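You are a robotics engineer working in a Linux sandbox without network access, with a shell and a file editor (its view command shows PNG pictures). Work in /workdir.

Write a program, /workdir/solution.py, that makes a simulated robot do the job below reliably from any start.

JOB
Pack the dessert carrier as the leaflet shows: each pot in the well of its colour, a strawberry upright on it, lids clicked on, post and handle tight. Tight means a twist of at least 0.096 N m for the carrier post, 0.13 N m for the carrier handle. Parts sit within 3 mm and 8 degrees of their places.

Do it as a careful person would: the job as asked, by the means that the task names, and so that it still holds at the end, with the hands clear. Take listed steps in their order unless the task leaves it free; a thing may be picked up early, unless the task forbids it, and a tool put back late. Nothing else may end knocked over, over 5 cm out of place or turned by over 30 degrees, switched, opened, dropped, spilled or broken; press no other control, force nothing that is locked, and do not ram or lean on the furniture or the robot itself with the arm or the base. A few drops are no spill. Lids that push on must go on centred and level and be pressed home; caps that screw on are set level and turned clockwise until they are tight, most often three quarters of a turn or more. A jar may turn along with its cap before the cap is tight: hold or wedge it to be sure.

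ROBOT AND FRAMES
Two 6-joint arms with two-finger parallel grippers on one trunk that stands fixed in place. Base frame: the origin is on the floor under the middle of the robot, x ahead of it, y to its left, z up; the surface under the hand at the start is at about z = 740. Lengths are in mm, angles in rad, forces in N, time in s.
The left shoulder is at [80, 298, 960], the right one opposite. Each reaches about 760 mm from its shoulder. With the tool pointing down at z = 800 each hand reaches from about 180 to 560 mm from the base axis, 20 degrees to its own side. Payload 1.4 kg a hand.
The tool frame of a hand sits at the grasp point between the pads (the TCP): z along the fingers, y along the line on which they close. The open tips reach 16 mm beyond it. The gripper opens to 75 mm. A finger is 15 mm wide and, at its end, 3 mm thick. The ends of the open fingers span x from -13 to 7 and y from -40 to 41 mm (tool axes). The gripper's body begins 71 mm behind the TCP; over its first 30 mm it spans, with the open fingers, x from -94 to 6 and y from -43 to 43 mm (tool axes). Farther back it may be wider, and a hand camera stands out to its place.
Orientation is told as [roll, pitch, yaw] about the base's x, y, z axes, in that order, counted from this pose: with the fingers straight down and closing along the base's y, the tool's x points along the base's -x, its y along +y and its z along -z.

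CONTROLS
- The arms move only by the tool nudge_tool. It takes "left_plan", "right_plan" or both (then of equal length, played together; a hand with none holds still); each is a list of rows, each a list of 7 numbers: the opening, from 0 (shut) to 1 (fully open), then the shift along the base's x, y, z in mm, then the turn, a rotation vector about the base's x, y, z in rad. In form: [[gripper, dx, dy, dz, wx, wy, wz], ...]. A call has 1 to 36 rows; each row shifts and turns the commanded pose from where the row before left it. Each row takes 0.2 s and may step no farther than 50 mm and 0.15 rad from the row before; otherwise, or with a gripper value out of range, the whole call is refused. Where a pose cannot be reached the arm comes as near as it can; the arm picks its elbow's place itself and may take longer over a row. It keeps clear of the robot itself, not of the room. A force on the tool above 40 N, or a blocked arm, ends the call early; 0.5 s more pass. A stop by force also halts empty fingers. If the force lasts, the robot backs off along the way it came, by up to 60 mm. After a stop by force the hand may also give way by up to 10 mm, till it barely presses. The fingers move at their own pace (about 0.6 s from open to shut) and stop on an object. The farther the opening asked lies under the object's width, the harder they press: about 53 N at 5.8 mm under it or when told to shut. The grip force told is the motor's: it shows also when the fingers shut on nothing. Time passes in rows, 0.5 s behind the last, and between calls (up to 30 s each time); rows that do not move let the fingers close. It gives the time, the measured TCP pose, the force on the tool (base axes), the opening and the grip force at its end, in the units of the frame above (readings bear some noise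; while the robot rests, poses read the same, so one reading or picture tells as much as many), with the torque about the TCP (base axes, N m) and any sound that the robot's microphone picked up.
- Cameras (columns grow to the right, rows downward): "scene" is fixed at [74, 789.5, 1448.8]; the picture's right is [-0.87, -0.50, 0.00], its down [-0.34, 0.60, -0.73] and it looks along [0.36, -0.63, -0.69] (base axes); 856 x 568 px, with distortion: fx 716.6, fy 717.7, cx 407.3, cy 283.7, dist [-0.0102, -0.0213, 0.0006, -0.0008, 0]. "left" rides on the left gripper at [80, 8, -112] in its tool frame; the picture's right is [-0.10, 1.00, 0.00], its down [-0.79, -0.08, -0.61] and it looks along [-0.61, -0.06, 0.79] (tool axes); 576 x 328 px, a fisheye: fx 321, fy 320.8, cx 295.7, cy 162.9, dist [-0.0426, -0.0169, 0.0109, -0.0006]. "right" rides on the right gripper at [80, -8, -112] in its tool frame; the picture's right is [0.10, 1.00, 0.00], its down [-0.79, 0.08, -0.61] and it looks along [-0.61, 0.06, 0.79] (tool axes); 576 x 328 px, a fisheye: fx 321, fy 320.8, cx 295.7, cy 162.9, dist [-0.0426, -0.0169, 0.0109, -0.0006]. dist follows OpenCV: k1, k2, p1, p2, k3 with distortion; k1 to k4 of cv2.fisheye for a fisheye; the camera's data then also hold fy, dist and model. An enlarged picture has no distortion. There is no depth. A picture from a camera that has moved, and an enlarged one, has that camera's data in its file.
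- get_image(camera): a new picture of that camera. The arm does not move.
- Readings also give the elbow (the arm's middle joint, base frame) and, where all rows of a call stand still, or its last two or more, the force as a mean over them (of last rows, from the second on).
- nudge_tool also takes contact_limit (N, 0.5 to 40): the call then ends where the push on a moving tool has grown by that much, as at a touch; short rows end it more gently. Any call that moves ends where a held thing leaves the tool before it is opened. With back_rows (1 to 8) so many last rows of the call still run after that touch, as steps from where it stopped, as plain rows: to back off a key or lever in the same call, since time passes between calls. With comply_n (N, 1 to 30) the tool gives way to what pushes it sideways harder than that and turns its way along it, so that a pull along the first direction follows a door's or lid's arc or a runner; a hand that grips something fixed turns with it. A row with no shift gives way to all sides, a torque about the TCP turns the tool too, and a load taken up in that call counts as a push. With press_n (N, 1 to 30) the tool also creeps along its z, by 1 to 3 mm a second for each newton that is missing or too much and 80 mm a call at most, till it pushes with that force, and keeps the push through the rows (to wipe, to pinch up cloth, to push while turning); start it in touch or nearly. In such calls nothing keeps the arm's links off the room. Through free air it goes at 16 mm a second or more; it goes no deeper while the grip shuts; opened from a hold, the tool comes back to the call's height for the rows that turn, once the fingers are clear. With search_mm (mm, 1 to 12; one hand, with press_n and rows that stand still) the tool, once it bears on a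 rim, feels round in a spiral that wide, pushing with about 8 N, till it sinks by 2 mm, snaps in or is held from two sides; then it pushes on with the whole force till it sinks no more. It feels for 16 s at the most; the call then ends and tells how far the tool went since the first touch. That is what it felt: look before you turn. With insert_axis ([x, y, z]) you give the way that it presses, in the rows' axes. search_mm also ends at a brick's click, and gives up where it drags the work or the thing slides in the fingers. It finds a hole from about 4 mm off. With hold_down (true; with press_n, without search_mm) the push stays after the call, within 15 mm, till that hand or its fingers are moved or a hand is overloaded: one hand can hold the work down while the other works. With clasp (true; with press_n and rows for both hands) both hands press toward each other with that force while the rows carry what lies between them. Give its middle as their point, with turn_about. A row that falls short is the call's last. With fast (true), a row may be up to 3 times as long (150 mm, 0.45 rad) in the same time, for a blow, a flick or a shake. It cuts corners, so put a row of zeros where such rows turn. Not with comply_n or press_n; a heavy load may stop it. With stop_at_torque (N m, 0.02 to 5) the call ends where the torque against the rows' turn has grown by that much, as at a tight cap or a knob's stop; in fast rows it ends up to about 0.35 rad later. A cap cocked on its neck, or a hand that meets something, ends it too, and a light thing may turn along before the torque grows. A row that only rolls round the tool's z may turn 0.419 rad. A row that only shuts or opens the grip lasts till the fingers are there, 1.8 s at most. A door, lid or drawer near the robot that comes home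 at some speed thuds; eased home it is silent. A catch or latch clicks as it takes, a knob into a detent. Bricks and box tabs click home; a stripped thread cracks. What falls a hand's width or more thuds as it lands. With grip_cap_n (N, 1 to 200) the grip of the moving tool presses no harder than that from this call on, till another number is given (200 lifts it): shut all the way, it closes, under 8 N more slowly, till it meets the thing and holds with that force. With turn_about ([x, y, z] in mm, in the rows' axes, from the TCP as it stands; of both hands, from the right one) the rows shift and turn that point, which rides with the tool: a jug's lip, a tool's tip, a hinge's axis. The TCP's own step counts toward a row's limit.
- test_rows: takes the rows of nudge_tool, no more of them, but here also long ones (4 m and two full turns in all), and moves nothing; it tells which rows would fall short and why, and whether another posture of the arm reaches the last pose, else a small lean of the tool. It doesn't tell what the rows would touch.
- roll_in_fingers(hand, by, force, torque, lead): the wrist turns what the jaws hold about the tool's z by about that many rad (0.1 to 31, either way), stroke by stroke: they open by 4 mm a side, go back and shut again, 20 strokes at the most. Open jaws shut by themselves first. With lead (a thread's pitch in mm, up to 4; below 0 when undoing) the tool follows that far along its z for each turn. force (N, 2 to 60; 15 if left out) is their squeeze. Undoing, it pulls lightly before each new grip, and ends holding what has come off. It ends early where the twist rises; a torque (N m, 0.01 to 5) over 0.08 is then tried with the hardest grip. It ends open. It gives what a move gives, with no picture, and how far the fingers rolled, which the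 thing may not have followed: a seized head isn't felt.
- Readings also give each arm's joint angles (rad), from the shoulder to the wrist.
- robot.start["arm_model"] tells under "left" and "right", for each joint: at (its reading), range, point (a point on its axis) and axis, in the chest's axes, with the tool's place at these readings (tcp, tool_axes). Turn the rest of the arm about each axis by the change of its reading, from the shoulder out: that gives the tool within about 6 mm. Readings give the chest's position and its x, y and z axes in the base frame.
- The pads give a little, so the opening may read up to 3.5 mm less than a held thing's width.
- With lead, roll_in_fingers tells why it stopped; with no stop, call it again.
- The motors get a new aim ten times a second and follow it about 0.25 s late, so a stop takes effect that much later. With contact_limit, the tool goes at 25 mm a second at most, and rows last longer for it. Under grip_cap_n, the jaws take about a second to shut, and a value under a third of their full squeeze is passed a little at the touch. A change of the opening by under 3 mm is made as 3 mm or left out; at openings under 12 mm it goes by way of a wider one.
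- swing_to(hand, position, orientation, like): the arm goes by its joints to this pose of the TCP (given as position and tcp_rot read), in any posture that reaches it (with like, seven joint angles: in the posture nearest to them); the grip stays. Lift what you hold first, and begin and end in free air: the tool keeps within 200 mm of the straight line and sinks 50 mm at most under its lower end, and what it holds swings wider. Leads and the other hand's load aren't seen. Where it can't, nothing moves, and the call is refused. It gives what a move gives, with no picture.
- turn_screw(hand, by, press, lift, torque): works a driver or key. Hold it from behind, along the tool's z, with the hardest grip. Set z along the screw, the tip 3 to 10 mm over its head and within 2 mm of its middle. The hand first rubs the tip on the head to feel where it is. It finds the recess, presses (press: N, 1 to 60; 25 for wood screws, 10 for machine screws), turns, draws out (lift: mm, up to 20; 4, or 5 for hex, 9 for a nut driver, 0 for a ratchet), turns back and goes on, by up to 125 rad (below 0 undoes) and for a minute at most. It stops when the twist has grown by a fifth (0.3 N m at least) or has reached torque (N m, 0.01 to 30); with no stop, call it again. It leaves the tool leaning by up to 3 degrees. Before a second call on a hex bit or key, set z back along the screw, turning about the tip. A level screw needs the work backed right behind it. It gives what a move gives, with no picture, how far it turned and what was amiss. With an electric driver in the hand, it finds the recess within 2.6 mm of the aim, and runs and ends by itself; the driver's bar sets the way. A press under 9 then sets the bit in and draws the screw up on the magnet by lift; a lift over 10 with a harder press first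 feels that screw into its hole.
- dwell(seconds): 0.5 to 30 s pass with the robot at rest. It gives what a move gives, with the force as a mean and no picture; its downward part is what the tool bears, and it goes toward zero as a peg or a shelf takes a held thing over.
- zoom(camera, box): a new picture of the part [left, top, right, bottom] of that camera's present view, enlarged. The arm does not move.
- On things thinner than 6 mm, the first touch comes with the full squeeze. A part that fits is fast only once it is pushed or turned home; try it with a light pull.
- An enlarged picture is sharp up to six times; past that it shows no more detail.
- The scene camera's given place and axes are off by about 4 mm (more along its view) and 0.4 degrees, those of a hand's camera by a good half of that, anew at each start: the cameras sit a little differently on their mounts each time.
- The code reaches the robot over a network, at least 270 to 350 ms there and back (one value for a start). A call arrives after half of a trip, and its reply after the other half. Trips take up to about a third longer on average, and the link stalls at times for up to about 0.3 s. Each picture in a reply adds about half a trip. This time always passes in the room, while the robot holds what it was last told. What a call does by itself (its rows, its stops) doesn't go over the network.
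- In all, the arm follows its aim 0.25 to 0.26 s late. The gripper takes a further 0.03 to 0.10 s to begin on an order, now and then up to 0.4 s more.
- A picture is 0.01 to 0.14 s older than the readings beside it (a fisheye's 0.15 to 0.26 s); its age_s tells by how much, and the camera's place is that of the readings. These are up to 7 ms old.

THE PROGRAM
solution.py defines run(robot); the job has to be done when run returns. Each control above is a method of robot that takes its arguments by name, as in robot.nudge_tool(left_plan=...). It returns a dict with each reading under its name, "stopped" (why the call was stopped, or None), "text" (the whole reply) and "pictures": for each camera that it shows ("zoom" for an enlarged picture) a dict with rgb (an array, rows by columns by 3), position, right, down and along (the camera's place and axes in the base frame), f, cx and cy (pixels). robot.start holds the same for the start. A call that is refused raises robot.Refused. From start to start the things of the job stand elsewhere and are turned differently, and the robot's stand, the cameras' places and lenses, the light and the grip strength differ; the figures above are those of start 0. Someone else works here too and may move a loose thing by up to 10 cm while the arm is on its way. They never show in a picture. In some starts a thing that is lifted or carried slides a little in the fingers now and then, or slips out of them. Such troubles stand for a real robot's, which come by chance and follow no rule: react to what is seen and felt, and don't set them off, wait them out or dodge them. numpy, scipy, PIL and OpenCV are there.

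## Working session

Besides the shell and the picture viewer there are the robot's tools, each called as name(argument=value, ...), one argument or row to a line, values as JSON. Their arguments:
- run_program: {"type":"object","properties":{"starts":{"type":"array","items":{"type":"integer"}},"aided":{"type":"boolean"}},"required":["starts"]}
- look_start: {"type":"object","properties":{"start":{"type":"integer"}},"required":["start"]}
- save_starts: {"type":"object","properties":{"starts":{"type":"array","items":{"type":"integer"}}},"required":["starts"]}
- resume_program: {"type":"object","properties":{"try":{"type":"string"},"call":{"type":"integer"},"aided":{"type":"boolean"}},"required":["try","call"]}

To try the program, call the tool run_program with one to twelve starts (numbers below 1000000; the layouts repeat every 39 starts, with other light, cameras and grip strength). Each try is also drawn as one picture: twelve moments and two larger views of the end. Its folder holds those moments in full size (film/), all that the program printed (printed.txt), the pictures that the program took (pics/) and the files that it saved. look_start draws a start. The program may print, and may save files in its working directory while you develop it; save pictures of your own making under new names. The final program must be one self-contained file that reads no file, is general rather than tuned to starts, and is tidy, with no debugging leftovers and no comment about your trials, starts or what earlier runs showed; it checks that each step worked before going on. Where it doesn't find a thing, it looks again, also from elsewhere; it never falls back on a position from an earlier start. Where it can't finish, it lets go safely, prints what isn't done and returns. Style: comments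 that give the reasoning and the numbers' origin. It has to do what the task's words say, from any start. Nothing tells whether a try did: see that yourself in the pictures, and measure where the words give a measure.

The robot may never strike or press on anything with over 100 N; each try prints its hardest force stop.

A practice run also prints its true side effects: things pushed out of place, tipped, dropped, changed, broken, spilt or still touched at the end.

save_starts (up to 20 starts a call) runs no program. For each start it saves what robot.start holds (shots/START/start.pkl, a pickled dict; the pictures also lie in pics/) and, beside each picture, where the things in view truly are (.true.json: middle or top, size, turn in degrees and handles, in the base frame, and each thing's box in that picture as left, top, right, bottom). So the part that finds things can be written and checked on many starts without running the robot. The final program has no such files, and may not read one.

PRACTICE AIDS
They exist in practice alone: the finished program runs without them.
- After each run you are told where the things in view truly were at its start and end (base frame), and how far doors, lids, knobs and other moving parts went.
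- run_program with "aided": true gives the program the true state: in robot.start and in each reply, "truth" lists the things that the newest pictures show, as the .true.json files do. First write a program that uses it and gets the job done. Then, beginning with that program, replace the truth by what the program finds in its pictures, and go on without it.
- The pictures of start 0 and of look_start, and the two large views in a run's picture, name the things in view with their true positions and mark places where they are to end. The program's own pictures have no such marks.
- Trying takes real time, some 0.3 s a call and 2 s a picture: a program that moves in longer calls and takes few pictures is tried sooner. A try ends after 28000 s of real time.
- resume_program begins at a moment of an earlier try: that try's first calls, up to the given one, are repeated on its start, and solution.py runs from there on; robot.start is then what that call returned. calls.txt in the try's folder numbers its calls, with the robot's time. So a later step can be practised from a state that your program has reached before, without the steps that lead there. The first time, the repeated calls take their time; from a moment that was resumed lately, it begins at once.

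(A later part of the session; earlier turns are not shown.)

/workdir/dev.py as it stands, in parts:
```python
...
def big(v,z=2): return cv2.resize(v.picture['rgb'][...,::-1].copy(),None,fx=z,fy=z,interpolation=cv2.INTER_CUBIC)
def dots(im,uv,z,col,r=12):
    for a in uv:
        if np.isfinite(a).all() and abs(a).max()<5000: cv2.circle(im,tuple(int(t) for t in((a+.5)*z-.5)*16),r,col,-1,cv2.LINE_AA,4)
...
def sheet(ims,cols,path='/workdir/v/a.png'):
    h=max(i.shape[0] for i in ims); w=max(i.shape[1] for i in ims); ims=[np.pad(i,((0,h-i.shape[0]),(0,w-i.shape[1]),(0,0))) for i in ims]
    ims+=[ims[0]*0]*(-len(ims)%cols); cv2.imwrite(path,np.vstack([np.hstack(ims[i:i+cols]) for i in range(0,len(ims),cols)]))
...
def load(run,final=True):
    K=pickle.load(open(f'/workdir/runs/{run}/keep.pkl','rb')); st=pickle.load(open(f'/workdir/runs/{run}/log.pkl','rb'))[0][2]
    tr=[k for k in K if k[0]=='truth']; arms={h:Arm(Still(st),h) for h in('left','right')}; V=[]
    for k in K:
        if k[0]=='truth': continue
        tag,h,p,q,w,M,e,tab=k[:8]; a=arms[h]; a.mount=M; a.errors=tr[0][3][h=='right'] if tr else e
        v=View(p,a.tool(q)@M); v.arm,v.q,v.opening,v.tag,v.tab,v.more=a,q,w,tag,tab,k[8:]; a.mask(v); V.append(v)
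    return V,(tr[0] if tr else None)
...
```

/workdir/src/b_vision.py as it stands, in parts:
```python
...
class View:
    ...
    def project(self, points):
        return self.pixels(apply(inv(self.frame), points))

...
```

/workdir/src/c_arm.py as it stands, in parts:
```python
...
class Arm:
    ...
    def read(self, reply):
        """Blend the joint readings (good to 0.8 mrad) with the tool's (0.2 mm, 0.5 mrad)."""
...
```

```bash
cd /workdir && cat src/f_hands.py
```

```text
# ------------------------------------------------------------------ handling

LEANS = np.array([-0.2, 0.0, 0.13, 0.26, 0.4, 0.55, 0.7, 0.87])
YAWS = np.linspace(0, 2 * np.pi, 36, endpoint=False)


class Grip(NamedTuple):
    """How a kind of thing is held, in mm and N."""
    low: float      # the finger tips' height over its underside
    depth: float    # the tool's z at which its axis crosses the pads
    width: float
    opening: float  # of the fingers on their way to it
    force: float
    yaws: tuple = tuple(YAWS)
    aside: float = 0.0  # from its axis to the pads, away from the camera


GRIPS = {BASE: Grip(18.5, 10, 8, 30, 200), POST: Grip(70, 3, 18, 44, 30), PACK: Grip(51, 4, 54, 75, 30),
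         **dict.fromkeys(POTS.values(), Grip(32, 4, 54, 75, 20)), BERRY: Grip(6, 10, 27, 48, 4),
         LID: Grip(2.5, 11, 61, 75, 12), DISC: Grip(6.5, 9, 32, 56, 40),
         HANDLE: Grip(27, 7, 20, 42, 40, (0, np.pi)), LAID_HANDLE: Grip(3, 8, 17.5, 38, 40, (0, np.pi), 26)}
# Where to try next when a part does not go into its hole: each try covers about 1.3 mm round itself.
PECKS = [np.zeros(3)] + [radius * heading((k + radius / 4) * np.pi / 3) for radius in (2.0, 3.8) for k in range(6)]
LOOK_BACK = 70.0  # from this far back along the fingers the camera sees all of a thing and what is round it
# Lookouts (azimuth, reach, lean, turn) that cover an arm's half of the table, and others for a second look.
LOOKOUTS = [(0.75, 200), (0.4, 330, 0.22), (-0.15, 340, 0.22), (-0.05, 190), (-0.75, 250)]
OTHER_LOOKOUTS = [(0.0, 190, 0, 1.3), (0.3, 200, 0, -1.5), (1.2, 260), (0.9, 380, 0.2, -1.0), (0.1, 400, 0.2, 1.0),
                  (-0.2, 400, 0.2, -1.0), (-0.7, 400, 0.25), (-0.9, 330, 0.1, 1.2)]
BLOCKED = 100.0  # a cost that rules a pose out
TOUCH = 2.0  # N; enough to overcome the joints' uneven friction, and far under the 7 N that dents fruit


def grasp(grip, yaw, lean):
    """The tool's pose in the frame of an upright thing."""
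    axes = hand_axes(yaw, lean)
    tips = finger(0, 1)[0] @ axes.T
    return pose(-axes @ [2.0, 0, grip.depth] * [1, 1, 0] + UP * (grip.low - tips[:, 2].min()) + grip.aside * heading(yaw), axes)


def grasps(grip, yaws):
    return np.array([[grasp(grip, yaw, lean) for yaw in yaws] for lean in LEANS])


def backed(tool, distance):
    return tool @ pose((0, 0, -distance))


def raised(tools, height):
    return pose(UP * height) @ tools


def load_points(kind, hold):
    return apply(hold, np.vstack([body.points[::4] for body in kind.solids]))


class Hands(World):
    """Planning, and moving things from place to place."""

    def rate(self, arm, tools, opening, columns, way):
        """The cost of working at each of some poses; way(tools) lists the poses on the way there."""
        path = np.stack([tools, *way(tools)], -3)
        q = arm.solve(path)
        room = arm.room(q).min(-1)
        cost, fine = np.full(room.shape, BLOCKED), room > 0
        if fine.any():
            clear = clearance(path[fine], hand_points(opening), columns).min(-1)
            cost[fine] = (np.where(clear > 2.5, (np.maximum(16 - clear, 0) / 7) ** 2, BLOCKED)
                          + (np.maximum(0.3 - room[fine], 0) / 0.25) ** 2 + 0.15 * q[fine][:, 0, ROLL] ** 2)
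        return cost

    def rate_pick(self, arm, thing, tools):
        return self.rate(arm, tools, GRIPS[thing.kind].opening, self.columns([thing]),
                         lambda t: [backed(t, LOOK_BACK / 2), backed(t, LOOK_BACK), raised(t, 35)])

    def rate_put(self, arm, kind, target, tools, entry):
        """What is already in the same well lies between the fingers, and is no obstacle."""
        under = [thing for thing in self.packed if norm(thing.seat[:2, 3]) > 20 > norm((thing.frame - target)[:2, 3])]
        return self.rate(arm, tools, GRIPS[kind].width + 9, self.columns(under),
                         lambda t: [backed(t, 25), backed(t, 50), raised(t, entry / 2), raised(t, entry + 14)])

    def travel(self, arm, goal, speed=46.0):
        """Go to a pose, rising on the way as far as it takes to stay clear of everything."""
        start, columns, best = arm.tool(), self.columns([arm.held]), None
        points = hand_points(max(arm.opening, arm.width))
        if arm.held:
            points = np.vstack([points, load_points(arm.held.kind, arm.held.hold)])
        for height in (0, 830, 865, 900, 940, 980, 1020):
            up, over = arm.above(start, height), arm.above(goal, height)
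            legs = [arm.line(start, up), arm.sweep(arm.solve(up), arm.solve(over)), arm.line(over, goal)]
            frames = arm.tool(np.vstack(legs))
            clear, gone = clearance(frames, points, columns), np.r_[0, np.cumsum(norm(np.diff(frames[:, :3, 3], axis=0)))]
            # Close quarters at either end can't be helped; away from the ends the hand needs 26 mm.
            short = (np.minimum(26, np.minimum(clear[0] + 0.12 * gone, clear[-1] + 0.12 * (gone[-1] - gone))) - clear).max()
            if best is None or short < best[0] - 1:
                best = short, legs
            if short < 3:
                break
        say("travel", arm.name, height, round(best[0], 1), goal[:3, 3])  # DEV
        arm.parked = False
        if not arm.glide(*best[1], speed=speed):
            raise Trouble(f"the {arm.name} arm was stopped on its way: {arm.reply['stopped']}")

    def lookout(self, arm, azimuth, reach, lean=0.0, turn=0.0):
        """A pose high over the table; azimuth and turn count outward from straight ahead."""
        return pose(arm.root * [1, 1, 0] + reach * heading(-arm.side * azimuth) + 1020 * UP,
                    hand_axes(-arm.side * (azimuth + turn), lean))

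    def park(self, *arms):
        for arm in arms:
            if not arm.parked:
                self.travel(arm, self.lookout(arm, 0.5, 220))
                arm.parked = True

    def use(self, arm):
        self.park(*(other for other in self.arms if other is not arm))

    # -- finding things

    def scan(self, arm, places):
        self.use(arm)
        views = []
        for place in places:
            self.travel(arm, self.lookout(arm, *place))
            views.append(arm.look())
        return views

    def survey(self):
        """Look the table over, calibrate cameras and arms on the base, and map the things."""
        for arm in self.arms:
            arm.opening = OPEN
        views = []
        for arm in self.arms:
            views += self.scan(arm, LOOKOUTS)
            arm.calibrate_mount(views[-len(LOOKOUTS):][1:4])
        spotted = self.spot_base(views)
        for arm in self.arms * (not spotted):
            views += self.scan(arm, OTHER_LOOKOUTS)
        spotted = spotted or self.spot_base(views)
        if not spotted:
            raise Trouble("the carrier base is not to be seen")
        self.base = Thing(BASE, max(spotted, key=lambda one: one[0])[1], 0)
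        for _, frame, view in spotted:
            self.calibrate_on(view, frame)
        self.base.frame = calibrate(self.arms, self.base.frame)
        for arm in self.arms:
            self.use(arm)
            for turn, height, lean in ((-1.1, 1050, 0.3), (0, 1020, 0.25), (1.1, 1050, 0.3), (0, 1080, 0.0)):
                goal = self.eyeing(arm, self.base.frame[:3, 3], turn, height, lean)
                if goal is not None:
                    self.travel(arm, goal)
                    views.append(arm.look())
                    self.calibrate_on(views[-1], self.base.frame)
                    self.base.frame = calibrate(self.arms, self.base.frame)
        for view in views:
            view.frame = view.arm.tool(view.q) @ view.arm.mount
            self.note_bare(view)
        for view in views:
            keep("survey", view)  # DEV
            self.observe(view)
        self.views = views
        say("world", [(t.kind.name[:4], *map(int, t.frame[:3, 3]), t.trust) for t in self.sighted], self.base.frame[:2, 3])  # DEV

    def eyeing(self, arm, point, turn, height, lean):
        """A pose with the camera at a height and a point in clear view; None if there is none within reach."""
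        azimuth = np.arctan2(*(point - arm.root)[1::-1])
        for more in np.arange(0, 0.8, 0.1):
            axes = hand_axes(azimuth + turn * (1 - more), lean + more)
            ray = axes @ [-0.35, 0, 1]  # passes between the picture's edge and the finger tips
            tool = pose(point + ray * (height - point[2]) / ray[2] - axes @ arm.mount[:3, 3], axes)
            if arm.room(arm.solve(tool)) > 0 and clearance(tool, hand_points(OPEN), self.columns()) > 25 and tool[2, 3] > 880:
                return tool
        return None

    @staticmethod
    def spot_base(views):
        for view in views:
            view.frame = view.arm.tool(view.q) @ view.arm.mount
        return [(*found, view) for view in views for found in BASE.spot(view, 0.6)[:1]]

    def calibrate_on(self, view, guess):
        if norm(guess[:2, 3] - self.base.frame[:2, 3]) < 80:
            yaw = yaw_of(self.base.frame)
            guess = upright(*guess[:2, 3], yaw=yaw + wrap(yaw_of(guess) - yaw, BASE.period))
            fit = locate(view, BASE, guess, [20] * 3 + [0.15] * 3, (12, 8, 5, 3, 2))
            say("cal", view.arm.name, round(fit.support, 2), fit.count, gap(fit.frame, self.base.frame) * DEG)  # DEV
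            if fit.support > 0.5 and fit.count > 100:
                note_sighting(view, fit.frame, fit.cover)

    def search(self, kind):
        """Look round, and then from elsewhere, until a thing of this kind is seen."""
        for places in (LOOKOUTS, OTHER_LOOKOUTS):
            for arm in sorted(self.arms, key=lambda one: one.parked):
                for place in places:
                    if self.loose(kind):
                        return
                    self.observe(*self.scan(arm, [place]))
        if not self.loose(kind):
            raise Trouble(f"no {kind.name} is to be seen")

    def sight_base(self, view, unsure=None):
        """The base's pose as this very view has it, so that the arm's errors cancel in what is aimed at it."""
        parts, to_camera, guess = [], inv(view.frame), self.base.frame
        for thing in [self.base] + [thing for thing in self.packed if thing is not unsure]:
            # Whatever stands on the base and overlaps it in the picture is in front of it.
            point = thing.middle() if thing is not self.base else 2 * guess[:3, 3] - view.frame[:3, 3]
            screens = self.screens(view, point, 1.5 * thing.kind.radius, [thing, self.base])
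            parts.append((inv(guess) @ thing.frame, thing.kind.bodies, placed(screens, inv(thing.frame)) + thing.kind.own_screens))
        fit = Fit(lambda x: [(view, to_camera @ nudged(guess, x) @ seat, *rest) for seat, *rest in parts],
                  np.zeros(6), [4, 4, 3, 0.008, 0.008, 0.03])
        frame = nudged(guess, fit.x)
        say("base", round(fit.support, 2), fit.count, fit.x * DEG, np.sqrt(np.diag(fit.cover)) * DEG)  # DEV
        keep("base", view, frame, [(t.kind.name, t.seat) for t in self.packed], view.arm.held and (view.arm.held.kind.name, view.arm.held.hold), fit.seen)  # DEV
        if fit.support < 0.4 or fit.count < 30:
            raise Trouble("the carrier base is not where it was")
        self.move_base(upright(*frame[:2, 3], yaw=yaw_of(frame)))
        return frame

    def sight_held(self, view):
        """Measure how the thing sits in the hand: the pads centre it, but it may shift and tip between them."""
        thing, to_camera = view.arm.held, inv(view.arm.mount)

        def hold(x):
            return nudged(pose(), x) @ thing.hold

        fit = Fit(lambda x: [(view, to_camera @ hold(x), thing.kind.bodies, thing.kind.own_screens)], np.zeros(6),
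                  [2, 0.6, 2, 0.01, 0.03, 0.01])
        say("held", thing.kind.name, round(fit.support, 2), fit.count, fit.x * DEG, np.sqrt(np.diag(fit.cover)) * DEG)  # DEV
        keep("held " + thing.kind.name, view, hold(fit.x), fit.seen)  # DEV
        if fit.support > 0.4:
            thing.hold = hold(fit.x)

    # -- taking and putting

    def take(self, arm, thing, shape):
        """Take hold of a thing at the tool pose `shape` in its frame; False if it is not where it was thought."""
        self.use(arm)
        arm.opening = GRIPS[thing.kind].opening
        planned = thing.frame
        self.travel(arm, backed(planned @ shape, LOOK_BACK))
        view = arm.look()
        keep("hover " + thing.kind.name, view, thing.frame)  # DEV
        if thing is self.base or thing in self.packed:
            self.sight_base(view, thing)
        else:
            self.observe(view)
            if thing.view is not view:
                self.sighted = [one for one in self.sighted if one is not thing]
                return False
            thing.frame = thing.latest
        say("hover", thing.kind.name, gap(thing.frame, planned) * DEG)  # DEV
        if norm(gap(thing.frame, planned)[:2]) > 12:
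            return False
        if not self.reach_for(arm, thing, shape, [3, 3, 2, 0.005, 0.005, 0.03 if thing.kind.period else 1e-6]):
            self.move(arm, backed(thing.frame @ shape, LOOK_BACK), 20)
            return False
        self.sighted = [one for one in self.sighted if one is not thing]
        return True

    def reach_for(self, arm, thing, shape, spread, screens=()):
        """Close in on a thing, with a last look from just in front of it, and shut the fingers on it."""
        self.move(arm, backed(thing.frame @ shape, 24), 20)
        view = arm.look()
        screens = [*screens, *self.screens(view, thing.middle(), thing.kind.radius, [thing, self.base])]
        fit = locate(view, thing.kind, thing.frame, spread, (8, 4, 2.5, 2), screens)
        keep("near " + thing.kind.name, view, fit.frame, fit.seen)  # DEV
        say("near", round(fit.support, 2), fit.count, fit.x * DEG)  # DEV
        if fit.support < 0.35:
            return False
        thing.frame, grip = fit.frame, GRIPS[thing.kind]
        if grip.opening - grip.width < 18:
            arm.settle(backed(thing.frame @ shape, 18), within=1.5, tilt=0.03, height=4)
        self.move(arm, thing.frame @ shape, 12)
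        miss = arm.settle(thing.frame @ shape, within=1.5, tilt=0.03, height=1.2)
        arm.rest()
        arm.grip(0, grip.force)
        thing.hold = inv(arm.tool()) @ thing.frame
        off = apply(thing.hold, UP * (grip.low + 5))[1]
        say("grip", thing.kind.name, arm.width, arm.squeeze, round(off, 1), miss * DEG)  # DEV
        if not -7 < arm.width - grip.width < 4:
            arm.grip(grip.opening)
            return False
        thing.hold[1, 3] -= off  # the pads have centred it
        arm.held = thing
        return True

    def move(self, arm, goal, speed):
        if not arm.glide(arm.line(arm.tool(), goal), speed=speed):
            raise Trouble(f"the {arm.name} arm was stopped: {arm.reply['stopped']}")

    def lift(self, arm, height=35):
        self.move(arm, raised(arm.tool(), height), 12)
        self.check_hold(arm)

    @staticmethod
    def check_hold(arm):
        if arm.width < GRIPS[arm.held.kind].width - 7:
            raise Trouble(f"the {arm.held.kind.name} slipped out")

    @staticmethod
    def put_poses(thing, target, yaws=YAWS):
        return np.array([target @ upright(0, 0, 0, yaw) @ inv(thing.hold) for yaw in yaws])

    @staticmethod
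    def height_over(arm, target):
        return (arm.tool() @ arm.held.hold)[2, 3] - target[2, 3]

    def lower(self, arm, target, entry=0.0, within=2.0):
        """Set the held thing down at a pose; `entry` mm above it, it has to find a hole to within so many mm."""
        point, place = arm.held.hold[:3, 3], target[:3, 3]
        self.move(arm, raised(target @ inv(arm.held.hold), entry + 6), 14)
        for offset in PECKS:
            arm.aim(point, place + offset + UP * entry, within)
            if not arm.dip(point, place[2] + max(entry - 6, -0.5), TOUCH):
                raise Trouble(f"the {arm.held.kind.name} met something on its way down")
            say("dip", offset[:2], gap(arm.tool() @ arm.held.hold, target) * DEG, arm.force)  # DEV
            # Hanging on the rim it reads up to 2.5 mm lower than it is, as the fingers and the links give.
            if not entry or self.height_over(arm, target) < entry - 3.8:
                break
            arm.dip(point, place[2] + entry + 5)
        else:
            raise Trouble(f"the {arm.held.kind.name} does not go into its place")
        if entry > 6:
            heights = np.linspace(self.height_over(arm, target), -0.5, int(entry / 6) + 3)[1:]
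            path = np.array([arm.sunk(point, place + UP * height) for height in heights])
            if not arm.follow(path, False, arm.push(path[-1], TOUCH, point)):
                raise Trouble(f"the {arm.held.kind.name} met something on its way down")
            say("lower", gap(arm.tool() @ arm.held.hold, target) * DEG, arm.force)  # DEV
        self.check_hold(arm)

    def let_go(self, arm, back=50):
        thing, arm.held = arm.held, None
        thing.frame = arm.tool() @ thing.hold
        arm.rest()
        arm.grip(min(arm.width + (8 if thing.kind is BERRY else 12), OPEN))
        self.move(arm, backed(arm.tool(), back), 16)
        return thing

    def free_places(self, radius, avoid=()):
        """Grid points where the table is bare and nothing stands within a radius."""
        free = cv2.distanceTransform(self.table_top().astype(np.uint8), cv2.DIST_L2, 5) * GRID_STEP > radius + 6
        for one in self.columns() + list(avoid):
            free &= beside(GRID, one) > radius + 24
        return GRID[free]

    def put_down(self, arm, towards=None, avoid=()):
        """Set the held thing on a free part of the table, within easy reach of an arm."""
        thing = arm.held
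        places = self.free_places(thing.kind.radius, avoid)
        reach = [norm(places - one.root[:2]) for one in (arm, towards or arm)]
        cost = abs(reach[1] - 380) + 2 * np.maximum(reach[0] - 480, 0) + 0.2 * norm(places - arm.tool()[:2, 3])
        shapes = grasps(GRIPS[thing.kind], GRIPS[thing.kind].yaws[::1 + 2 * (not thing.kind.period)])
        while len(places):
            target = upright(*places[cost.argmin()])
            rates = self.rate_put(arm, thing.kind, target, self.put_poses(thing, target), 10)
            for k in np.argsort(rates)[:9 if thing.kind.period else 1]:
                frame = target @ upright(0, 0, 0, YAWS[k])
                if rates[k] < 2.5 and self.rate_pick(towards or arm, thing, frame @ shapes).min() < 2.5:
                    self.travel(arm, raised(frame @ inv(thing.hold), 22))
                    self.check_hold(arm)
                    self.sight_held(arm.look())
                    self.lower(arm, frame)
                    self.let_go(arm)
                    thing.frame, thing.trust, thing.doubt = upright(*thing.frame[:2, 3], yaw=yaw_of(thing.frame)), 2.5, 3
                    self.sighted.append(thing)
                    return
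            far = norm(places - target[:2, 3]) > 35
            places, cost = places[far], cost[far]
        raise Trouble(f"there is no room to put the {thing.kind.name} down")

    def fetch(self, kind, uses, among=None):
        """Pick up a thing of a kind; uses[arm, lean] is the cost of the work that it is wanted for.

        What the fit arm can't pick up is first brought within its reach by the other.
        """
        shapes, uses = grasps(GRIPS[kind], GRIPS[kind].yaws), uses + 8 * (LEANS - 0.26) ** 2
        for _ in range(8):
            self.search(kind)
            plans = []
            for thing in filter(among, self.loose(kind)):
                for arm, use in zip(self.arms, uses):
                    pick = self.rate_pick(arm, thing, thing.frame @ shapes)
                    for direct, rest in ((True, use), (False, 4 + uses.min() + (LEANS - 0.26) ** 2)):
                        cost = pick + rest[:, None]
                        plans.append((cost.min(), direct, thing, arm, np.unravel_index(cost.argmin(), cost.shape)))
            if not plans:
                return None
            cost, direct, thing, arm, index = min(plans, key=lambda plan: plan[0])
            say("plan", kind.name, thing.frame[:3, 3], round(cost, 1), direct, arm.name, LEANS[index[0]], index[1])  # DEV
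            if cost >= BLOCKED:
                raise Trouble(f"the {kind.name} is out of reach")
            if self.take(arm, thing, shapes[index]):
                self.lift(arm)
                if direct:
                    return arm
                self.put_down(arm, self.arms[uses.min(1).argmin()])
        raise Trouble(f"the {kind.name} could not be picked up")
```

```bash
cd /workdir && cat src/g_job.py; cat ex9.py; cat log_tail.py mk.sh lg.sh dev.py dv.py t_near.py
```

```text
# ------------------------------------------------------------------- the job

class Fitting(NamedTuple):
    """How a part goes on, in mm: its seat's height in the base's frame, and heights above that seat."""
    seat: float
    clear: float   # to pass over what it goes onto
    entry: float   # where it meets the rim of its hole
    within: float  # how exactly it has to be aimed there


FITTINGS = {POST: Fitting(PLATE_TOP, 12, 12, 0.7), PACK: Fitting(PLATE_TOP, 121, POST_SHOULDER, 1.0),
            **dict.fromkeys(POTS.values(), Fitting(PLATE_TOP, 12.3, 9.4, 1.5)),
            BERRY: Fitting(PLATE_TOP + FLUFF_TOP, 8.5, 0, 0.9), LID: Fitting(PLATE_TOP + 55, 27, 0, 0.8),
            DISC: Fitting(PLATE_TOP + POST_SHOULDER, 28, 28, 0.7), HANDLE: Fitting(127, 10, 10, 0.7)}
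TWIST = {POST: 0.17, HANDLE: 0.22}


def strokes(costs):
    """From the costs of the poses at YAWS: the cost and the angle of the best clockwise stroke from each."""
    worst = np.maximum.accumulate([np.roll(costs, k, axis=-1) for k in range(19)])[1:]
    scores = np.moveaxis(worst, 0, -1) + 0.3 * np.arange(17, -1, -1)
    return scores.min(-1), YAWS[scores.argmin(-1) + 1]


class Packer(Hands):
    """The steps of the leaflet."""

    def well_colours(self):
        """The colour of each well: the order of the four that the pictures bear out best."""
        votes = np.zeros((len(WELLS), len(FLAVOURS)))
        for view in self.views:
            for k, well in enumerate(WELLS):
                uv = view.project(apply(self.base.frame, lathe([(31.5, 12)], well)))
                votes[k] += [(view.share((colour,), uv) * view.visible(uv)).sum() for colour in FLAVOURS]
        order = max(itertools.permutations(range(4)), key=lambda order: votes[range(4), order].sum())
        return [FLAVOURS[k] for k in order]

    def rate_seat(self, arm, kind, seat, tools):
        """The cost of putting a part on its seat from each of some poses, and of its first turn if it has a thread."""
        costs = self.rate_put(arm, kind, self.base.frame @ seat, tools, FITTINGS[kind].clear)
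        return strokes(costs)[0] if kind in TWIST else costs

    def uses(self, kind, seat):
        tools = self.base.frame @ seat @ grasps(GRIPS[kind], YAWS)
        return np.array([self.rate_seat(arm, kind, seat, tools).min(1) for arm in self.arms])

    def present(self, arm, seat):
        """Bring the held part over its seat and measure both; gives the pose to put it in."""
        thing, target = arm.held, self.base.frame @ seat
        tools = self.put_poses(thing, target)
        costs = self.rate_seat(arm, thing.kind, seat, tools)
        # Most of the base is in view when the camera looks inward over the well.
        costs += 0.01 * (tools[:, :2, 0] @ (self.base.frame - target)[:2, 3])
        say("put", round(costs.min(), 1), costs.argmin())  # DEV
        if costs.min() > BLOCKED - 1:
            raise Trouble(f"the place of the {thing.kind.name} is out of reach")
        hover = raised(tools[costs.argmin()], FITTINGS[thing.kind].clear + 16)
        self.travel(arm, self.overlooking(arm, hover, target))
        self.check_hold(arm)
        view = arm.look()
        self.sight_held(view)
        base = self.taught if thing.kind is DISC else self.sight_base(view)
        target = base @ seat @ upright(0, 0, 0, YAWS[costs.argmin()])
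        hover = raised(target @ inv(thing.hold), FITTINGS[thing.kind].clear + 14)
        if norm(gap(hover, arm.tool())[:2]) > 4:
            self.move(arm, hover, 25)
        return target

    def overlooking(self, arm, tool, target):
        """The pose drawn back toward its camera's side until the camera sees the base under the target."""
        foot, back = np.r_[target[:2, 3], TABLE + PLATE_TOP], tool[:3, 0] * [1, 1, 0]
        for _ in range(10):
            _, down, along = apply(inv(tool @ arm.mount), foot)
            further = shifted(tool, 10 * back / norm(back))
            if (down / along > -0.33 or arm.room(arm.solve(further)) < 0
                    or clearance(further, np.vstack([hand_points(OPEN), load_points(arm.held.kind, arm.held.hold)]), self.columns()) < 12):
                break
            tool = further
        return tool

    def release(self, arm, seat):
        """Let go of a part at its seat and measure where it has come to rest."""
        thing = self.let_go(arm, 60)
        thing.seat = seat @ upright(0, 0, 0, yaw_of(thing.frame) - yaw_of(self.base.frame))
        thing.frame = self.base.frame @ thing.seat
        if thing not in self.packed:
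            self.packed.append(thing)
        view = arm.look()
        base = self.sight_base(view, thing)
        fit = locate(view, thing.kind, base @ thing.seat, [3, 3, 2, 0.01, 0.01, 0.05 if thing.kind.period else 1e-6], (8, 4, 2.5, 2),
                     self.screens(view, thing.middle(), thing.kind.radius, [thing, self.base]))
        say("CHECK", thing.kind.name, round(fit.support, 2), fit.count, gap(inv(base) @ fit.frame, thing.seat) * DEG)  # DEV
        keep("check " + thing.kind.name, view, fit.frame, fit.seen)  # DEV
        return thing

    def put_in(self, kind, at=(0, 0)):
        fitting = FITTINGS[kind]
        seat = pose((*at[:2], fitting.seat))
        arm = self.fetch(kind, self.uses(kind, seat))
        if kind is DISC:
            self.taught = self.base.frame
        target = self.present(arm, seat)
        self.lower(arm, target, fitting.entry, fitting.within)
        if kind is LID:
            self.press(arm, target)
        if kind in TWIST:
            self.start_thread(arm, target)
        return self.release(arm, seat)

    def press(self, arm, target):
        point = arm.held.hold[:3, 3]
        for force in (5, 8, 11, 14, 18, 22, 26):
            q = arm.dipped(point, apply(arm.tool(), point)[2] - 1)
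            arm.follow([q, q], False, arm.push(q, force, point))
            say("press", force, gap(arm.tool() @ arm.held.hold, target) * DEG, arm.force, arm.width)  # DEV
            if "click" in arm.reply["text"]:
                break

    def turn(self, arm, target, push):
        """Turn the held part clockwise as far as the arm goes; True if it has come tight."""
        thing = arm.held
        now = arm.tool() @ thing.hold
        target = pose((*target[:2, 3], now[2, 3] - 0.3), target[:3, :3]) @ upright(0, 0, 0, yaw_of(now) - yaw_of(target))
        angle = strokes(self.rate(arm, self.put_poses(thing, target), GRIPS[thing.kind].width + 9, self.columns([thing]),
                                  lambda t: [backed(t, 25), backed(t, 60)]))[1][0]
        path = arm.solve(self.put_poses(thing, target, -np.linspace(0, angle, int(angle / 0.12) + 2)[1:]))
        done = arm.follow(path, False, [arm.push(q, push, thing.hold[:3, 3]) for q in path], stop_at_torque=TWIST[thing.kind])
        say("turn", round(np.degrees(angle)), done, gap(arm.tool() @ thing.hold, target) * DEG, arm.force, arm.torque, arm.width, arm.reply[arm.name + "_torque"], (arm.command - arm.q) * 1e3)  # DEV
        return not done

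    def start_thread(self, arm, target):
        self.turn(arm, target, 4)
        before = self.height_over(arm, target)
        point = arm.held.hold[:3, 3]
        arm.follow([arm.dipped(point, target[2, 3] + before + 7)] * 2, False)
        say("pull", round(before, 1), round(self.height_over(arm, target), 1), arm.force)  # DEV
        if self.height_over(arm, target) > before + 4.5:
            raise Trouble(f"the {arm.held.kind.name} has not caught its thread")

    def tighten(self, thing):
        shapes, grip = grasps(GRIPS[thing.kind], YAWS), GRIPS[thing.kind]
        for _ in range(24):
            tools = thing.frame @ shapes
            costs = np.array([strokes(self.rate_pick(arm, thing, tools))[0] for arm in self.arms])
            costs += 8 * (LEANS[:, None] - 0.26) ** 2 + BLOCKED * ~np.isin(YAWS, grip.yaws)
            k, *index = np.unravel_index(costs.argmin(), costs.shape)
            say("stroke", round(costs.min(), 1), k, LEANS[index[0]], index[1])  # DEV
            arm = self.arms[k]
            if not self.take(arm, thing, shapes[tuple(index)]):
                continue
            tight = self.turn(arm, thing.frame, TOUCH)
            self.let_go(arm, 40)
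            thing.seat = pose(thing.seat[:3, 3]) @ upright(0, 0, 0, yaw_of(thing.frame) - yaw_of(self.base.frame))
            self.move_base(self.base.frame)
            if tight:
                self.tights = getattr(self, "tights", 0) + 1
                if self.tights % 2 == 0:
                    return

    def stand_handle(self):
        """The handle lies on its side. One hand holds it up by its bar's end, and the other takes it from the top."""
        giver = self.fetch(LAID_HANDLE, np.zeros((2, len(LEANS))))
        taker = self.arms[giver is self.arms[0]]
        self.sight_held(giver.look())
        hold = giver.held.hold @ HANDLE_LYING
        # The taker's fingers widen away from its camera, so the camera goes to the giver's end of the bar.
        shape = grasp(GRIPS[HANDLE], np.pi * (inv(hold)[0, 3] > 0), 0.0)
        meeting = self.meeting({giver: inv(hold), taker: shape})
        self.travel(giver, meeting @ inv(hold))
        self.check_hold(giver)
        handle = Thing(HANDLE, giver.tool() @ hold, 0)
        taker.opening = GRIPS[HANDLE].opening
        self.travel(taker, backed(handle.frame @ shape, 140))
        self.move(taker, backed(handle.frame @ shape, LOOK_BACK), 25)
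        fingers = placed(hand_screens(giver.width), giver.tool())
        view = taker.look()
        fit = locate(view, HANDLE, handle.frame, [4, 4, 4, 0.02, 0.02, 0.02], (14, 8, 4, 2), fingers)
        say("offer", round(fit.support, 2), fit.count, fit.x * DEG)  # DEV
        keep("offer", view, fit.frame, fit.seen)  # DEV
        handle.frame = fit.frame
        if not self.reach_for(taker, handle, shape, [2, 2, 2, 0.01, 0.01, 0.02], fingers):
            raise Trouble("the handle could not be passed from hand to hand")
        self.let_go(giver, 110)
        self.park(giver)
        self.kinds[self.kinds.index(LAID_HANDLE)] = HANDLE
        self.put_down(taker, self.arms[self.uses(HANDLE, pose(UP * FITTINGS[HANDLE].seat)).min(1).argmin()])

    def meeting(self, shapes):
        """A pose in the air that both arms can hold, each from its own side."""
        axes = np.array([rot(yaw * UP) @ rot([roll, 0, 0]) @ rot([0, pitch, 0]) for yaw in YAWS[::2]
                         for roll in np.arange(-1.2, 1.3, 0.3) for pitch in (-0.5, -0.25, 0, 0.25, 0.5)])
        frames = np.array([pose((x, y, z), one) for x in (300, 360, 420) for y in (-80, 0, 80) for z in (950, 1000) for one in axes])
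        room, apart = np.inf, 0
        for arm, shape in shapes.items():
            for back in (0, 140):
                room = np.minimum(room, arm.room(arm.solve(backed(frames @ shape, back))))
            apart = apart - arm.side * (frames @ shape @ pose(-TCP_FROM_WRIST))[:, 1, 3]
        score = 2.5 * np.minimum(room, 0.3) + np.minimum(apart - 200, 0) / 300 + 0.1 * frames[:, 2, 2]
        for k in np.argsort(-score)[:200]:
            if room[k] > 0 and all(clearance(frames[k] @ shape, hand_points(OPEN), self.columns()) > 29 for shape in shapes.values()):
                say("meeting", frames[k], room[k], apart[k])  # DEV
                return frames[k]
        raise Trouble("the hands can't meet")


def run(robot):
    W=Packer(robot); W.survey(); W.colours=colours=W.well_colours(); checkpoint(W,'survey')
    if not -330<robot.start['right_position'][1]<-90:
        W.tighten(W.put_in(POST)); checkpoint(W,'post')
        W.put_in(PACK)
        for c,w in zip(colours,WELLS): W.put_in(POTS[c],w)
        checkpoint(W,'pots')
        for w in WELLS: W.put_in(BERRY,w)
        checkpoint(W,'berries')
        for w in WELLS: W.put_in(LID,w)
        checkpoint(W,'lids')
        W.put_in(DISC); W.stand_handle()
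    else:
        W.stand_handle(); W.tighten(W.put_in(POST)); W.put_in(DISC)
    checkpoint(W,'disc')
    W.tighten(W.put_in(HANDLE)); W.park(*W.arms)


import pickle as _pk, time as _tm, traceback as _tb
np.set_printoptions(linewidth=200,suppress=True,precision=2)
class _Log:
    def __init__(s,r): s._r=r; s.start=r.start; s.Refused=r.Refused; s.L=[('start',{},r.start)]; s.f=open('dev.txt','w')
    def __getattr__(s,n):
        f=getattr(s._r,n)
        def g(**k):
            r=f(**k); s.L.append((n,k,r))
            if r.get('stopped'): s.say('STOPPED',n,r['stopped'])
            for w in ('click','thud','crack'):
                if w in r.get('text',''): s.say('SOUND',w)
            return r
        return g
    def say(s,*a): print(len(s.L)-1,*a,file=s.f,flush=True)
DEG=np.array([1,1,1,57.3,57.3,57.3])
def keep(tag,v,*more): KEEP.append((f'{len(LOG.L)-1} '+tag,v.arm.name,v.picture,v.q,v.opening,v.arm.mount.copy(),v.arm.errors.copy(),v.arm.table,*more))
_run=run
def run(robot):
    global say,KEEP,LOG
    L=LOG=_Log(robot); say=L.say; KEEP=[]; t=_tm.time()
    try: _run(L)
    except Exception: say(_tb.format_exc()); print(_tb.format_exc()[-700:])
    finally:
        _pk.dump(L.L,open('log.pkl','wb')); _pk.dump(KEEP,open('keep.pkl','wb')); print('real',round(_tm.time()-t),'cpu',round(_tm.process_time()),'calls',len(L.L))

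import copyreg as _cr, os as _os
class _P(_pk.Pickler):
    def persistent_id(s,o):
        if o is LOG: return ('robot',)
        if isinstance(o,Kind): return ('kind',_KINDS.index(o))
        if isinstance(o,type) and o.__name__ in globals() and globals()[o.__name__] is o and o.__module__==Kind.__module__: return ('cls',o.__name__)
        if isinstance(o,View): return ('none',)
class _U(_pk.Unpickler):
    def persistent_load(s,p): return {'robot':lambda:LOG,'kind':lambda:_KINDS[p[1]],'cls':lambda:globals()[p[1]],'none':lambda:None}[p[0]]()
_KINDS=[BASE,POST,PACK,*POTS.values(),BERRY,LID,DISC,LAID_HANDLE,HANDLE]+[k for k in list(globals().values()) if isinstance(k,Kind)]
def checkpoint(W,tag):
    say('CKPT',tag,LOG.L[-1][2].get('t'))
    with open(f'ck_{len(LOG.L)-1}.pkl','wb') as f: _P(f).dump(W)
def restore(path): return _U(open(path,'rb')).load()
#!/bin/sh
cat src/*.py "$@" log_tail.py > solution.py && python3 -m py_compile solution.py && wc -l solution.py
#!/bin/sh
# lg.sh run pattern [width]
grep -E "$2" runs/$1/dev.txt | sed 's/  */ /g; s/\[ /[/g; s/ \]/]/g' | cut -c1-${3:-150}
import glob,pickle,time,json,os,sys
exec(''.join(open(f).read() for f in sorted(glob.glob('/workdir/src/*.py'))))
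np.set_printoptions(linewidth=200,suppress=True,precision=2)
COL=dict(table=(170,140,110),white=(255,255,255),black=(0,0,0),grey=(110,110,110),yellow=(0,255,255),pink=(200,150,255),purple=(200,0,160),brown=(20,60,120),red=(0,0,255),blue=(255,60,0),wood=(90,170,210),green=(80,200,80),floor=(0,120,255))
def classimg(v): return sum(v.classes[k][...,None]*np.array(c) /255 for k,c in COL.items()).astype(np.uint8)
def big(v,z=2): return cv2.resize(v.picture['rgb'][...,::-1].copy(),None,fx=z,fy=z,interpolation=cv2.INTER_CUBIC)
def dots(im,uv,z,col,r=12):
    for a in uv:
        if np.isfinite(a).all() and abs(a).max()<5000: cv2.circle(im,tuple(int(t) for t in((a+.5)*z-.5)*16),r,col,-1,cv2.LINE_AA,4)
def draw(f,z=2,k=0,im=None):
    v,fr=f.place(f.x)[k][:2]; im=big(v,z) if im is None else im
    for i,P,uv,n,c in f.seen:
        if i==k: dots(im,uv,z,(0,0,255),14); dots(im,v.pixels(apply(fr,P)),z,(0,255,0))
    return im
def sheet(ims,cols,path='/workdir/v/a.png'):
    h=max(i.shape[0] for i in ims); w=max(i.shape[1] for i in ims); ims=[np.pad(i,((0,h-i.shape[0]),(0,w-i.shape[1]),(0,0))) for i in ims]
    ims+=[ims[0]*0]*(-len(ims)%cols); cv2.imwrite(path,np.vstack([np.hstack(ims[i:i+cols]) for i in range(0,len(ims),cols)]))
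class Still:
    class Refused(Exception): pass
    def __init__(s,st): s.start=st
    def get_image(s,camera): return s.start
def start(s): return pickle.load(open(f'/workdir/shots/{s}/start.pkl','rb'))
DEG=np.array([1,1,1,57.3,57.3,57.3])
def load(run,final=True):
    K=pickle.load(open(f'/workdir/runs/{run}/keep.pkl','rb')); st=pickle.load(open(f'/workdir/runs/{run}/log.pkl','rb'))[0][2]
    tr=[k for k in K if k[0]=='truth']; arms={h:Arm(Still(st),h) for h in('left','right')}; V=[]
    for k in K:
        if k[0]=='truth': continue
        tag,h,p,q,w,M,e,tab=k[:8]; a=arms[h]; a.mount=M; a.errors=tr[0][3][h=='right'] if tr else e
        v=View(p,a.tool(q)@M); v.arm,v.q,v.opening,v.tag,v.tab,v.more=a,q,w,tag,tab,k[8:]; a.mask(v); V.append(v)
    return V,(tr[0] if tr else None)
def crop(v,P,r=70,z=3,im=None):
    u=v.project(np.array(P)).astype(int); im=big(v,z) if im is None else im; im=np.pad(im,((r*z*2,)*2,(r*z*2,)*2,(0,0))); u=u.clip(0,[575,327])
    return im[(u[1]+r)*z:(u[1]+3*r)*z,(u[0]+r)*z:(u[0]+3*r)*z]
def tagxy(v): return eval(v.tag[v.tag.index('['):])

def history(run,name):
    L=pickle.load(open(f'/workdir/runs/{run}/log.pkl','rb')); a=Arm(Still(L[0][2]),name); C=a.forward(a.q); H=[]
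    for i,(n,k,r) in enumerate(L):
        if n=='swing_to' and k['hand']==name: C=pose(k['position'],Rotation.from_euler('xyz',k['orientation']).as_matrix()@DOWN_AXES)
        if n=='nudge_tool' and name+'_plan' in k:
            rows=[]
            for row in k[name+'_plan']: C=nudged(C,np.array(row[1:])); rows.append(a.backward(C))
            a.read(r); H.append((i,np.array(rows),a.q.copy(),a.width,a.force,a.torque))
    return a,H
import json,pickle,numpy as np,cv2
def truth(s):
    T={}
    for c in ('scene','left','right'):
        for t in json.load(open(f'shots/{s}/pics/000_{c}.true.json'))['things']:
            T[(t['name'],tuple(t['centre']))]=t
    return list(T.values())
def start(s): return pickle.load(open(f'shots/{s}/start.pkl','rb'))
def proj(p,X):
    X=np.asarray(X,float)-np.array(p['position'])
    x,y,z=X@np.array(p['right']),X@np.array(p['down']),X@np.array(p['along'])
    m=p.get('model'); d=p.get('dist')
    if m=='fisheye':
        r=np.hypot(x,y); th=np.arctan2(r,z); t2=th*th
        k=th*(1+t2*(d[0]+t2*(d[1]+t2*(d[2]+t2*d[3]))))/np.maximum(r,1e-9); u,v=x*k,y*k
    else:
        u,v=x/z,y/z
        if m:
            r2=u*u+v*v; k=1+r2*(d[0]+r2*(d[1]+r2*d[4]))
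            u,v=u*k+2*d[2]*u*v+d[3]*(r2+2*u*u),v*k+d[2]*(r2+2*v*v)+2*d[3]*u*v
    return np.stack([p['cx']+p['f']*u,p['cy']+p.get('fy',p['f'])*v],-1)
def top(p,z=740,x0=100,x1=950,y0=-800,y1=800,res=2.5):
    xs=np.arange(x1,x0,-res); ys=np.arange(y1,y0,-res)
    G=np.stack(list(np.meshgrid(xs,ys,indexing='ij'))+[np.full((len(xs),len(ys)),z)],-1)
    uv=proj(p,G).astype(np.float32)
    return cv2.remap(p['rgb'][...,::-1].copy(),uv[...,0],uv[...,1],cv2.INTER_LINEAR)
exec(open('dev.py').read()); import dv; say=lambda*a:0; keep=say
NAME={'small strawberry':BERRY,'dome lid':LID,'cool pack':PACK,'carrier post':POST,'keeper disc':DISC,'strawberry fluff pot':POTS['pink'],'lemon fluff pot':POTS['yellow'],'chocolate fluff pot':POTS['brown'],'blueberry fluff pot':POTS['purple']}
def world(s):
    W=Packer(Still(start(s)))
    for t in dv.truth(s):
        f=upright(*t['centre'][:2],t['foot_top_z'][0],np.radians(t['yaw']))
        if t['name']=='carrier base': W.base=Thing(BASE,f,0)
        elif t['name'] in NAME: W.sighted.append(Thing(NAME[t['name']],f,0))
    return W
if __name__=='__main__':
  for s in range(39):
    W=world(s); out=[]
    for t in W.sighted:
        sh=grasps(GRIPS[t.kind],YAWS); c=np.array([W.rate_pick(a,t,t.frame@sh) for a in W.arms]); k=np.unravel_index(c.argmin(),c.shape)
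        if c.min()>1.5: out.append(f'{t.kind.name[:5]}({t.frame[0,3]:.0f},{t.frame[1,3]:.0f}) {c.min():.1f} a{k[0]} l{LEANS[k[1]]} y{k[2]*10}')
    print(s,len(W.sighted),out)
```

View /workdir/start0/pics/000_scene.png

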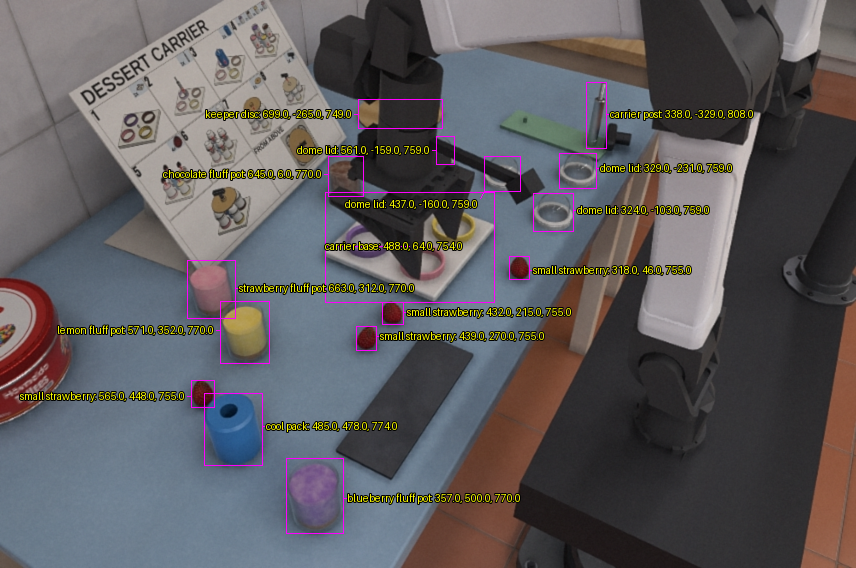

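```bash
cd /workdir && ls runs | tail -30; cat ex11.py; cat t_hand.py; cat ed.py
```

```text
007_start25
007_start9
008_start10
008_start15
008_start2
009_start0
009_start12
009_start17
009_start20
009_start26
009_start3
009_start5
009_start8
010_start19
010_start2
010_start8
010_start9
011_start2
011_start8
011_start9
012_start8
012_start9
013_start10
013_start15
013_start19
013_start23
013_start8
013_start9
014_start0
014_start19


def run(robot):
    W=Packer(robot); W.survey(); a=W.arms[0]; W.use(a); S=robot.start['pictures']['scene']; C=camera_pose(S); out=[]
    cand=[pose((x,y,z),rot(yw*UP)@rot([r,0,0])@hand_axes(0,l)) for x in(330,400) for y in(250,350,450) for z in(980,) for yw in YAWS for r in np.arange(-1,1.1,.1) for l in np.arange(-.9,1,.1)]
    cand=np.array(cand); cand=cand[a.room(a.solve(cand))>.05]; d=cand[:,:3,3]-cand[:,:3,2]*100-C[:3,3]; d/=norm(d)[:,None]
    for axis,sg in((1,1),(1,-1),(0,1),(0,-1)):
        s=sg*(cand[:,:3,axis]*d).sum(1); T=cand[s.argmax()]; say(axis,sg,s.max())
        if s.max()<.9: continue
        W.travel(a,T); v=View(S,C); u=v.project(apply(T,(0,0,-110)))
        p=robot.zoom(camera='scene',box=[int(max(u[0]-170,0)),int(max(u[1]-170,0)),int(u[0]+170),int(u[1]+170)])['pictures']['zoom']; out.append((p,a.tool(),a.q.copy()))
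    _pk.dump(out,open('hand.pkl','wb'))
    for a in W.arms:
        W.use(a)
        for pl in((0.0,190,0,1.3),(0.0,190,0,-1.3),(-.6,250,0,-1.3),(-.6,250,0.3,-1.7)):
            W.travel(a,W.lookout(a,*pl)); keep('plate',a.look())
    a=W.arms[0]; W.use(a)
    for yaw,lean in((-np.pi/2,0),(0,0),(-2.6,0.3)):
        T=pose((330,100,830),hand_axes(yaw,lean)); W.travel(a,T)
        say(yaw,a.forward(a.command)[:3,3],robot.test_rows(left_plan=[[1,0,0,-75,0,0,0]]+[[1,-10,0,0,0,0,0]]*20)['text'])
exec(open('dev.py').read())
O=pickle.load(open('runs/014_start0/hand.pkl','rb')); ims=[]
for p,T,q in O:
    v=View(p,camera_pose(p)); d=inv(T)[:3,:3]@(T[:3,3]-v.frame[:3,3]); k=abs(d).argmax(); print(d/norm(d),p['rgb'].shape)
    a,z=np.meshgrid(np.arange(-140,150,.5),np.arange(-300,40,.5))
    P=np.stack([a,0*a,z] if k==1 else [0*a,a,z],-1); uv=v.project(apply(T,P)).astype(np.float32)
    im=cv2.remap(p['rgb'][...,::-1].copy(),uv,None,cv2.INTER_LINEAR); im=(255*(im/255)**.55).astype(np.uint8)
    for t in range(-140,150,20): cv2.line(im,((t+140)*2,0),((t+140)*2,680),(0,255,0) if t==0 else (0,160,160),1); cv2.putText(im,str(t),((t+140)*2,10),0,.35,(0,0,255))
    for t in range(-300,40,20): cv2.line(im,(0,(t+300)*2),(580,(t+300)*2),(0,255,0) if t==0 else (0,160,160),1); cv2.putText(im,str(t),(0,(t+300)*2),0,.35,(0,0,255))
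    ims.append(im)
sheet(ims,3)
def sub(path, old, new):
    path='/workdir/src/'+path if not path.startswith('/') else path
    s=open(path).read()
    assert s.count(old)==1, (path, s.count(old), old)
    open(path,'w').write(s.replace(old,new))
def between(path, a, b, new):
    path='/workdir/src/'+path if not path.startswith('/') else path
    s=open(path).read(); i=s.index(a); j=s.index(b,i) if b else len(s)
    open(path,'w').write(s[:i]+new+s[j:])
```

```bash
cd /workdir && cat > t_pl.py <<'E'
exec(open('dev.py').read())
ims=[]
for r in('014_start0','014_start19'):
    V,_=load(r); V=[v for v in V if 'plate' in v.tag]
    for v in V[:8:2]:
        im=big(v,1)
        for x,z,c in((171,890,(0,0,255)),(150,890,(0,255,0)),(171,840,(255,0,0))):
            P=np.c_[np.full(170,x),np.arange(-420,430,5),np.full(170,z)]; dots(im,v.project(P),1,c,8)
        ims.append(im)
sheet(ims,3)
E
python3 t_pl.py
```

```text
(no output)
```

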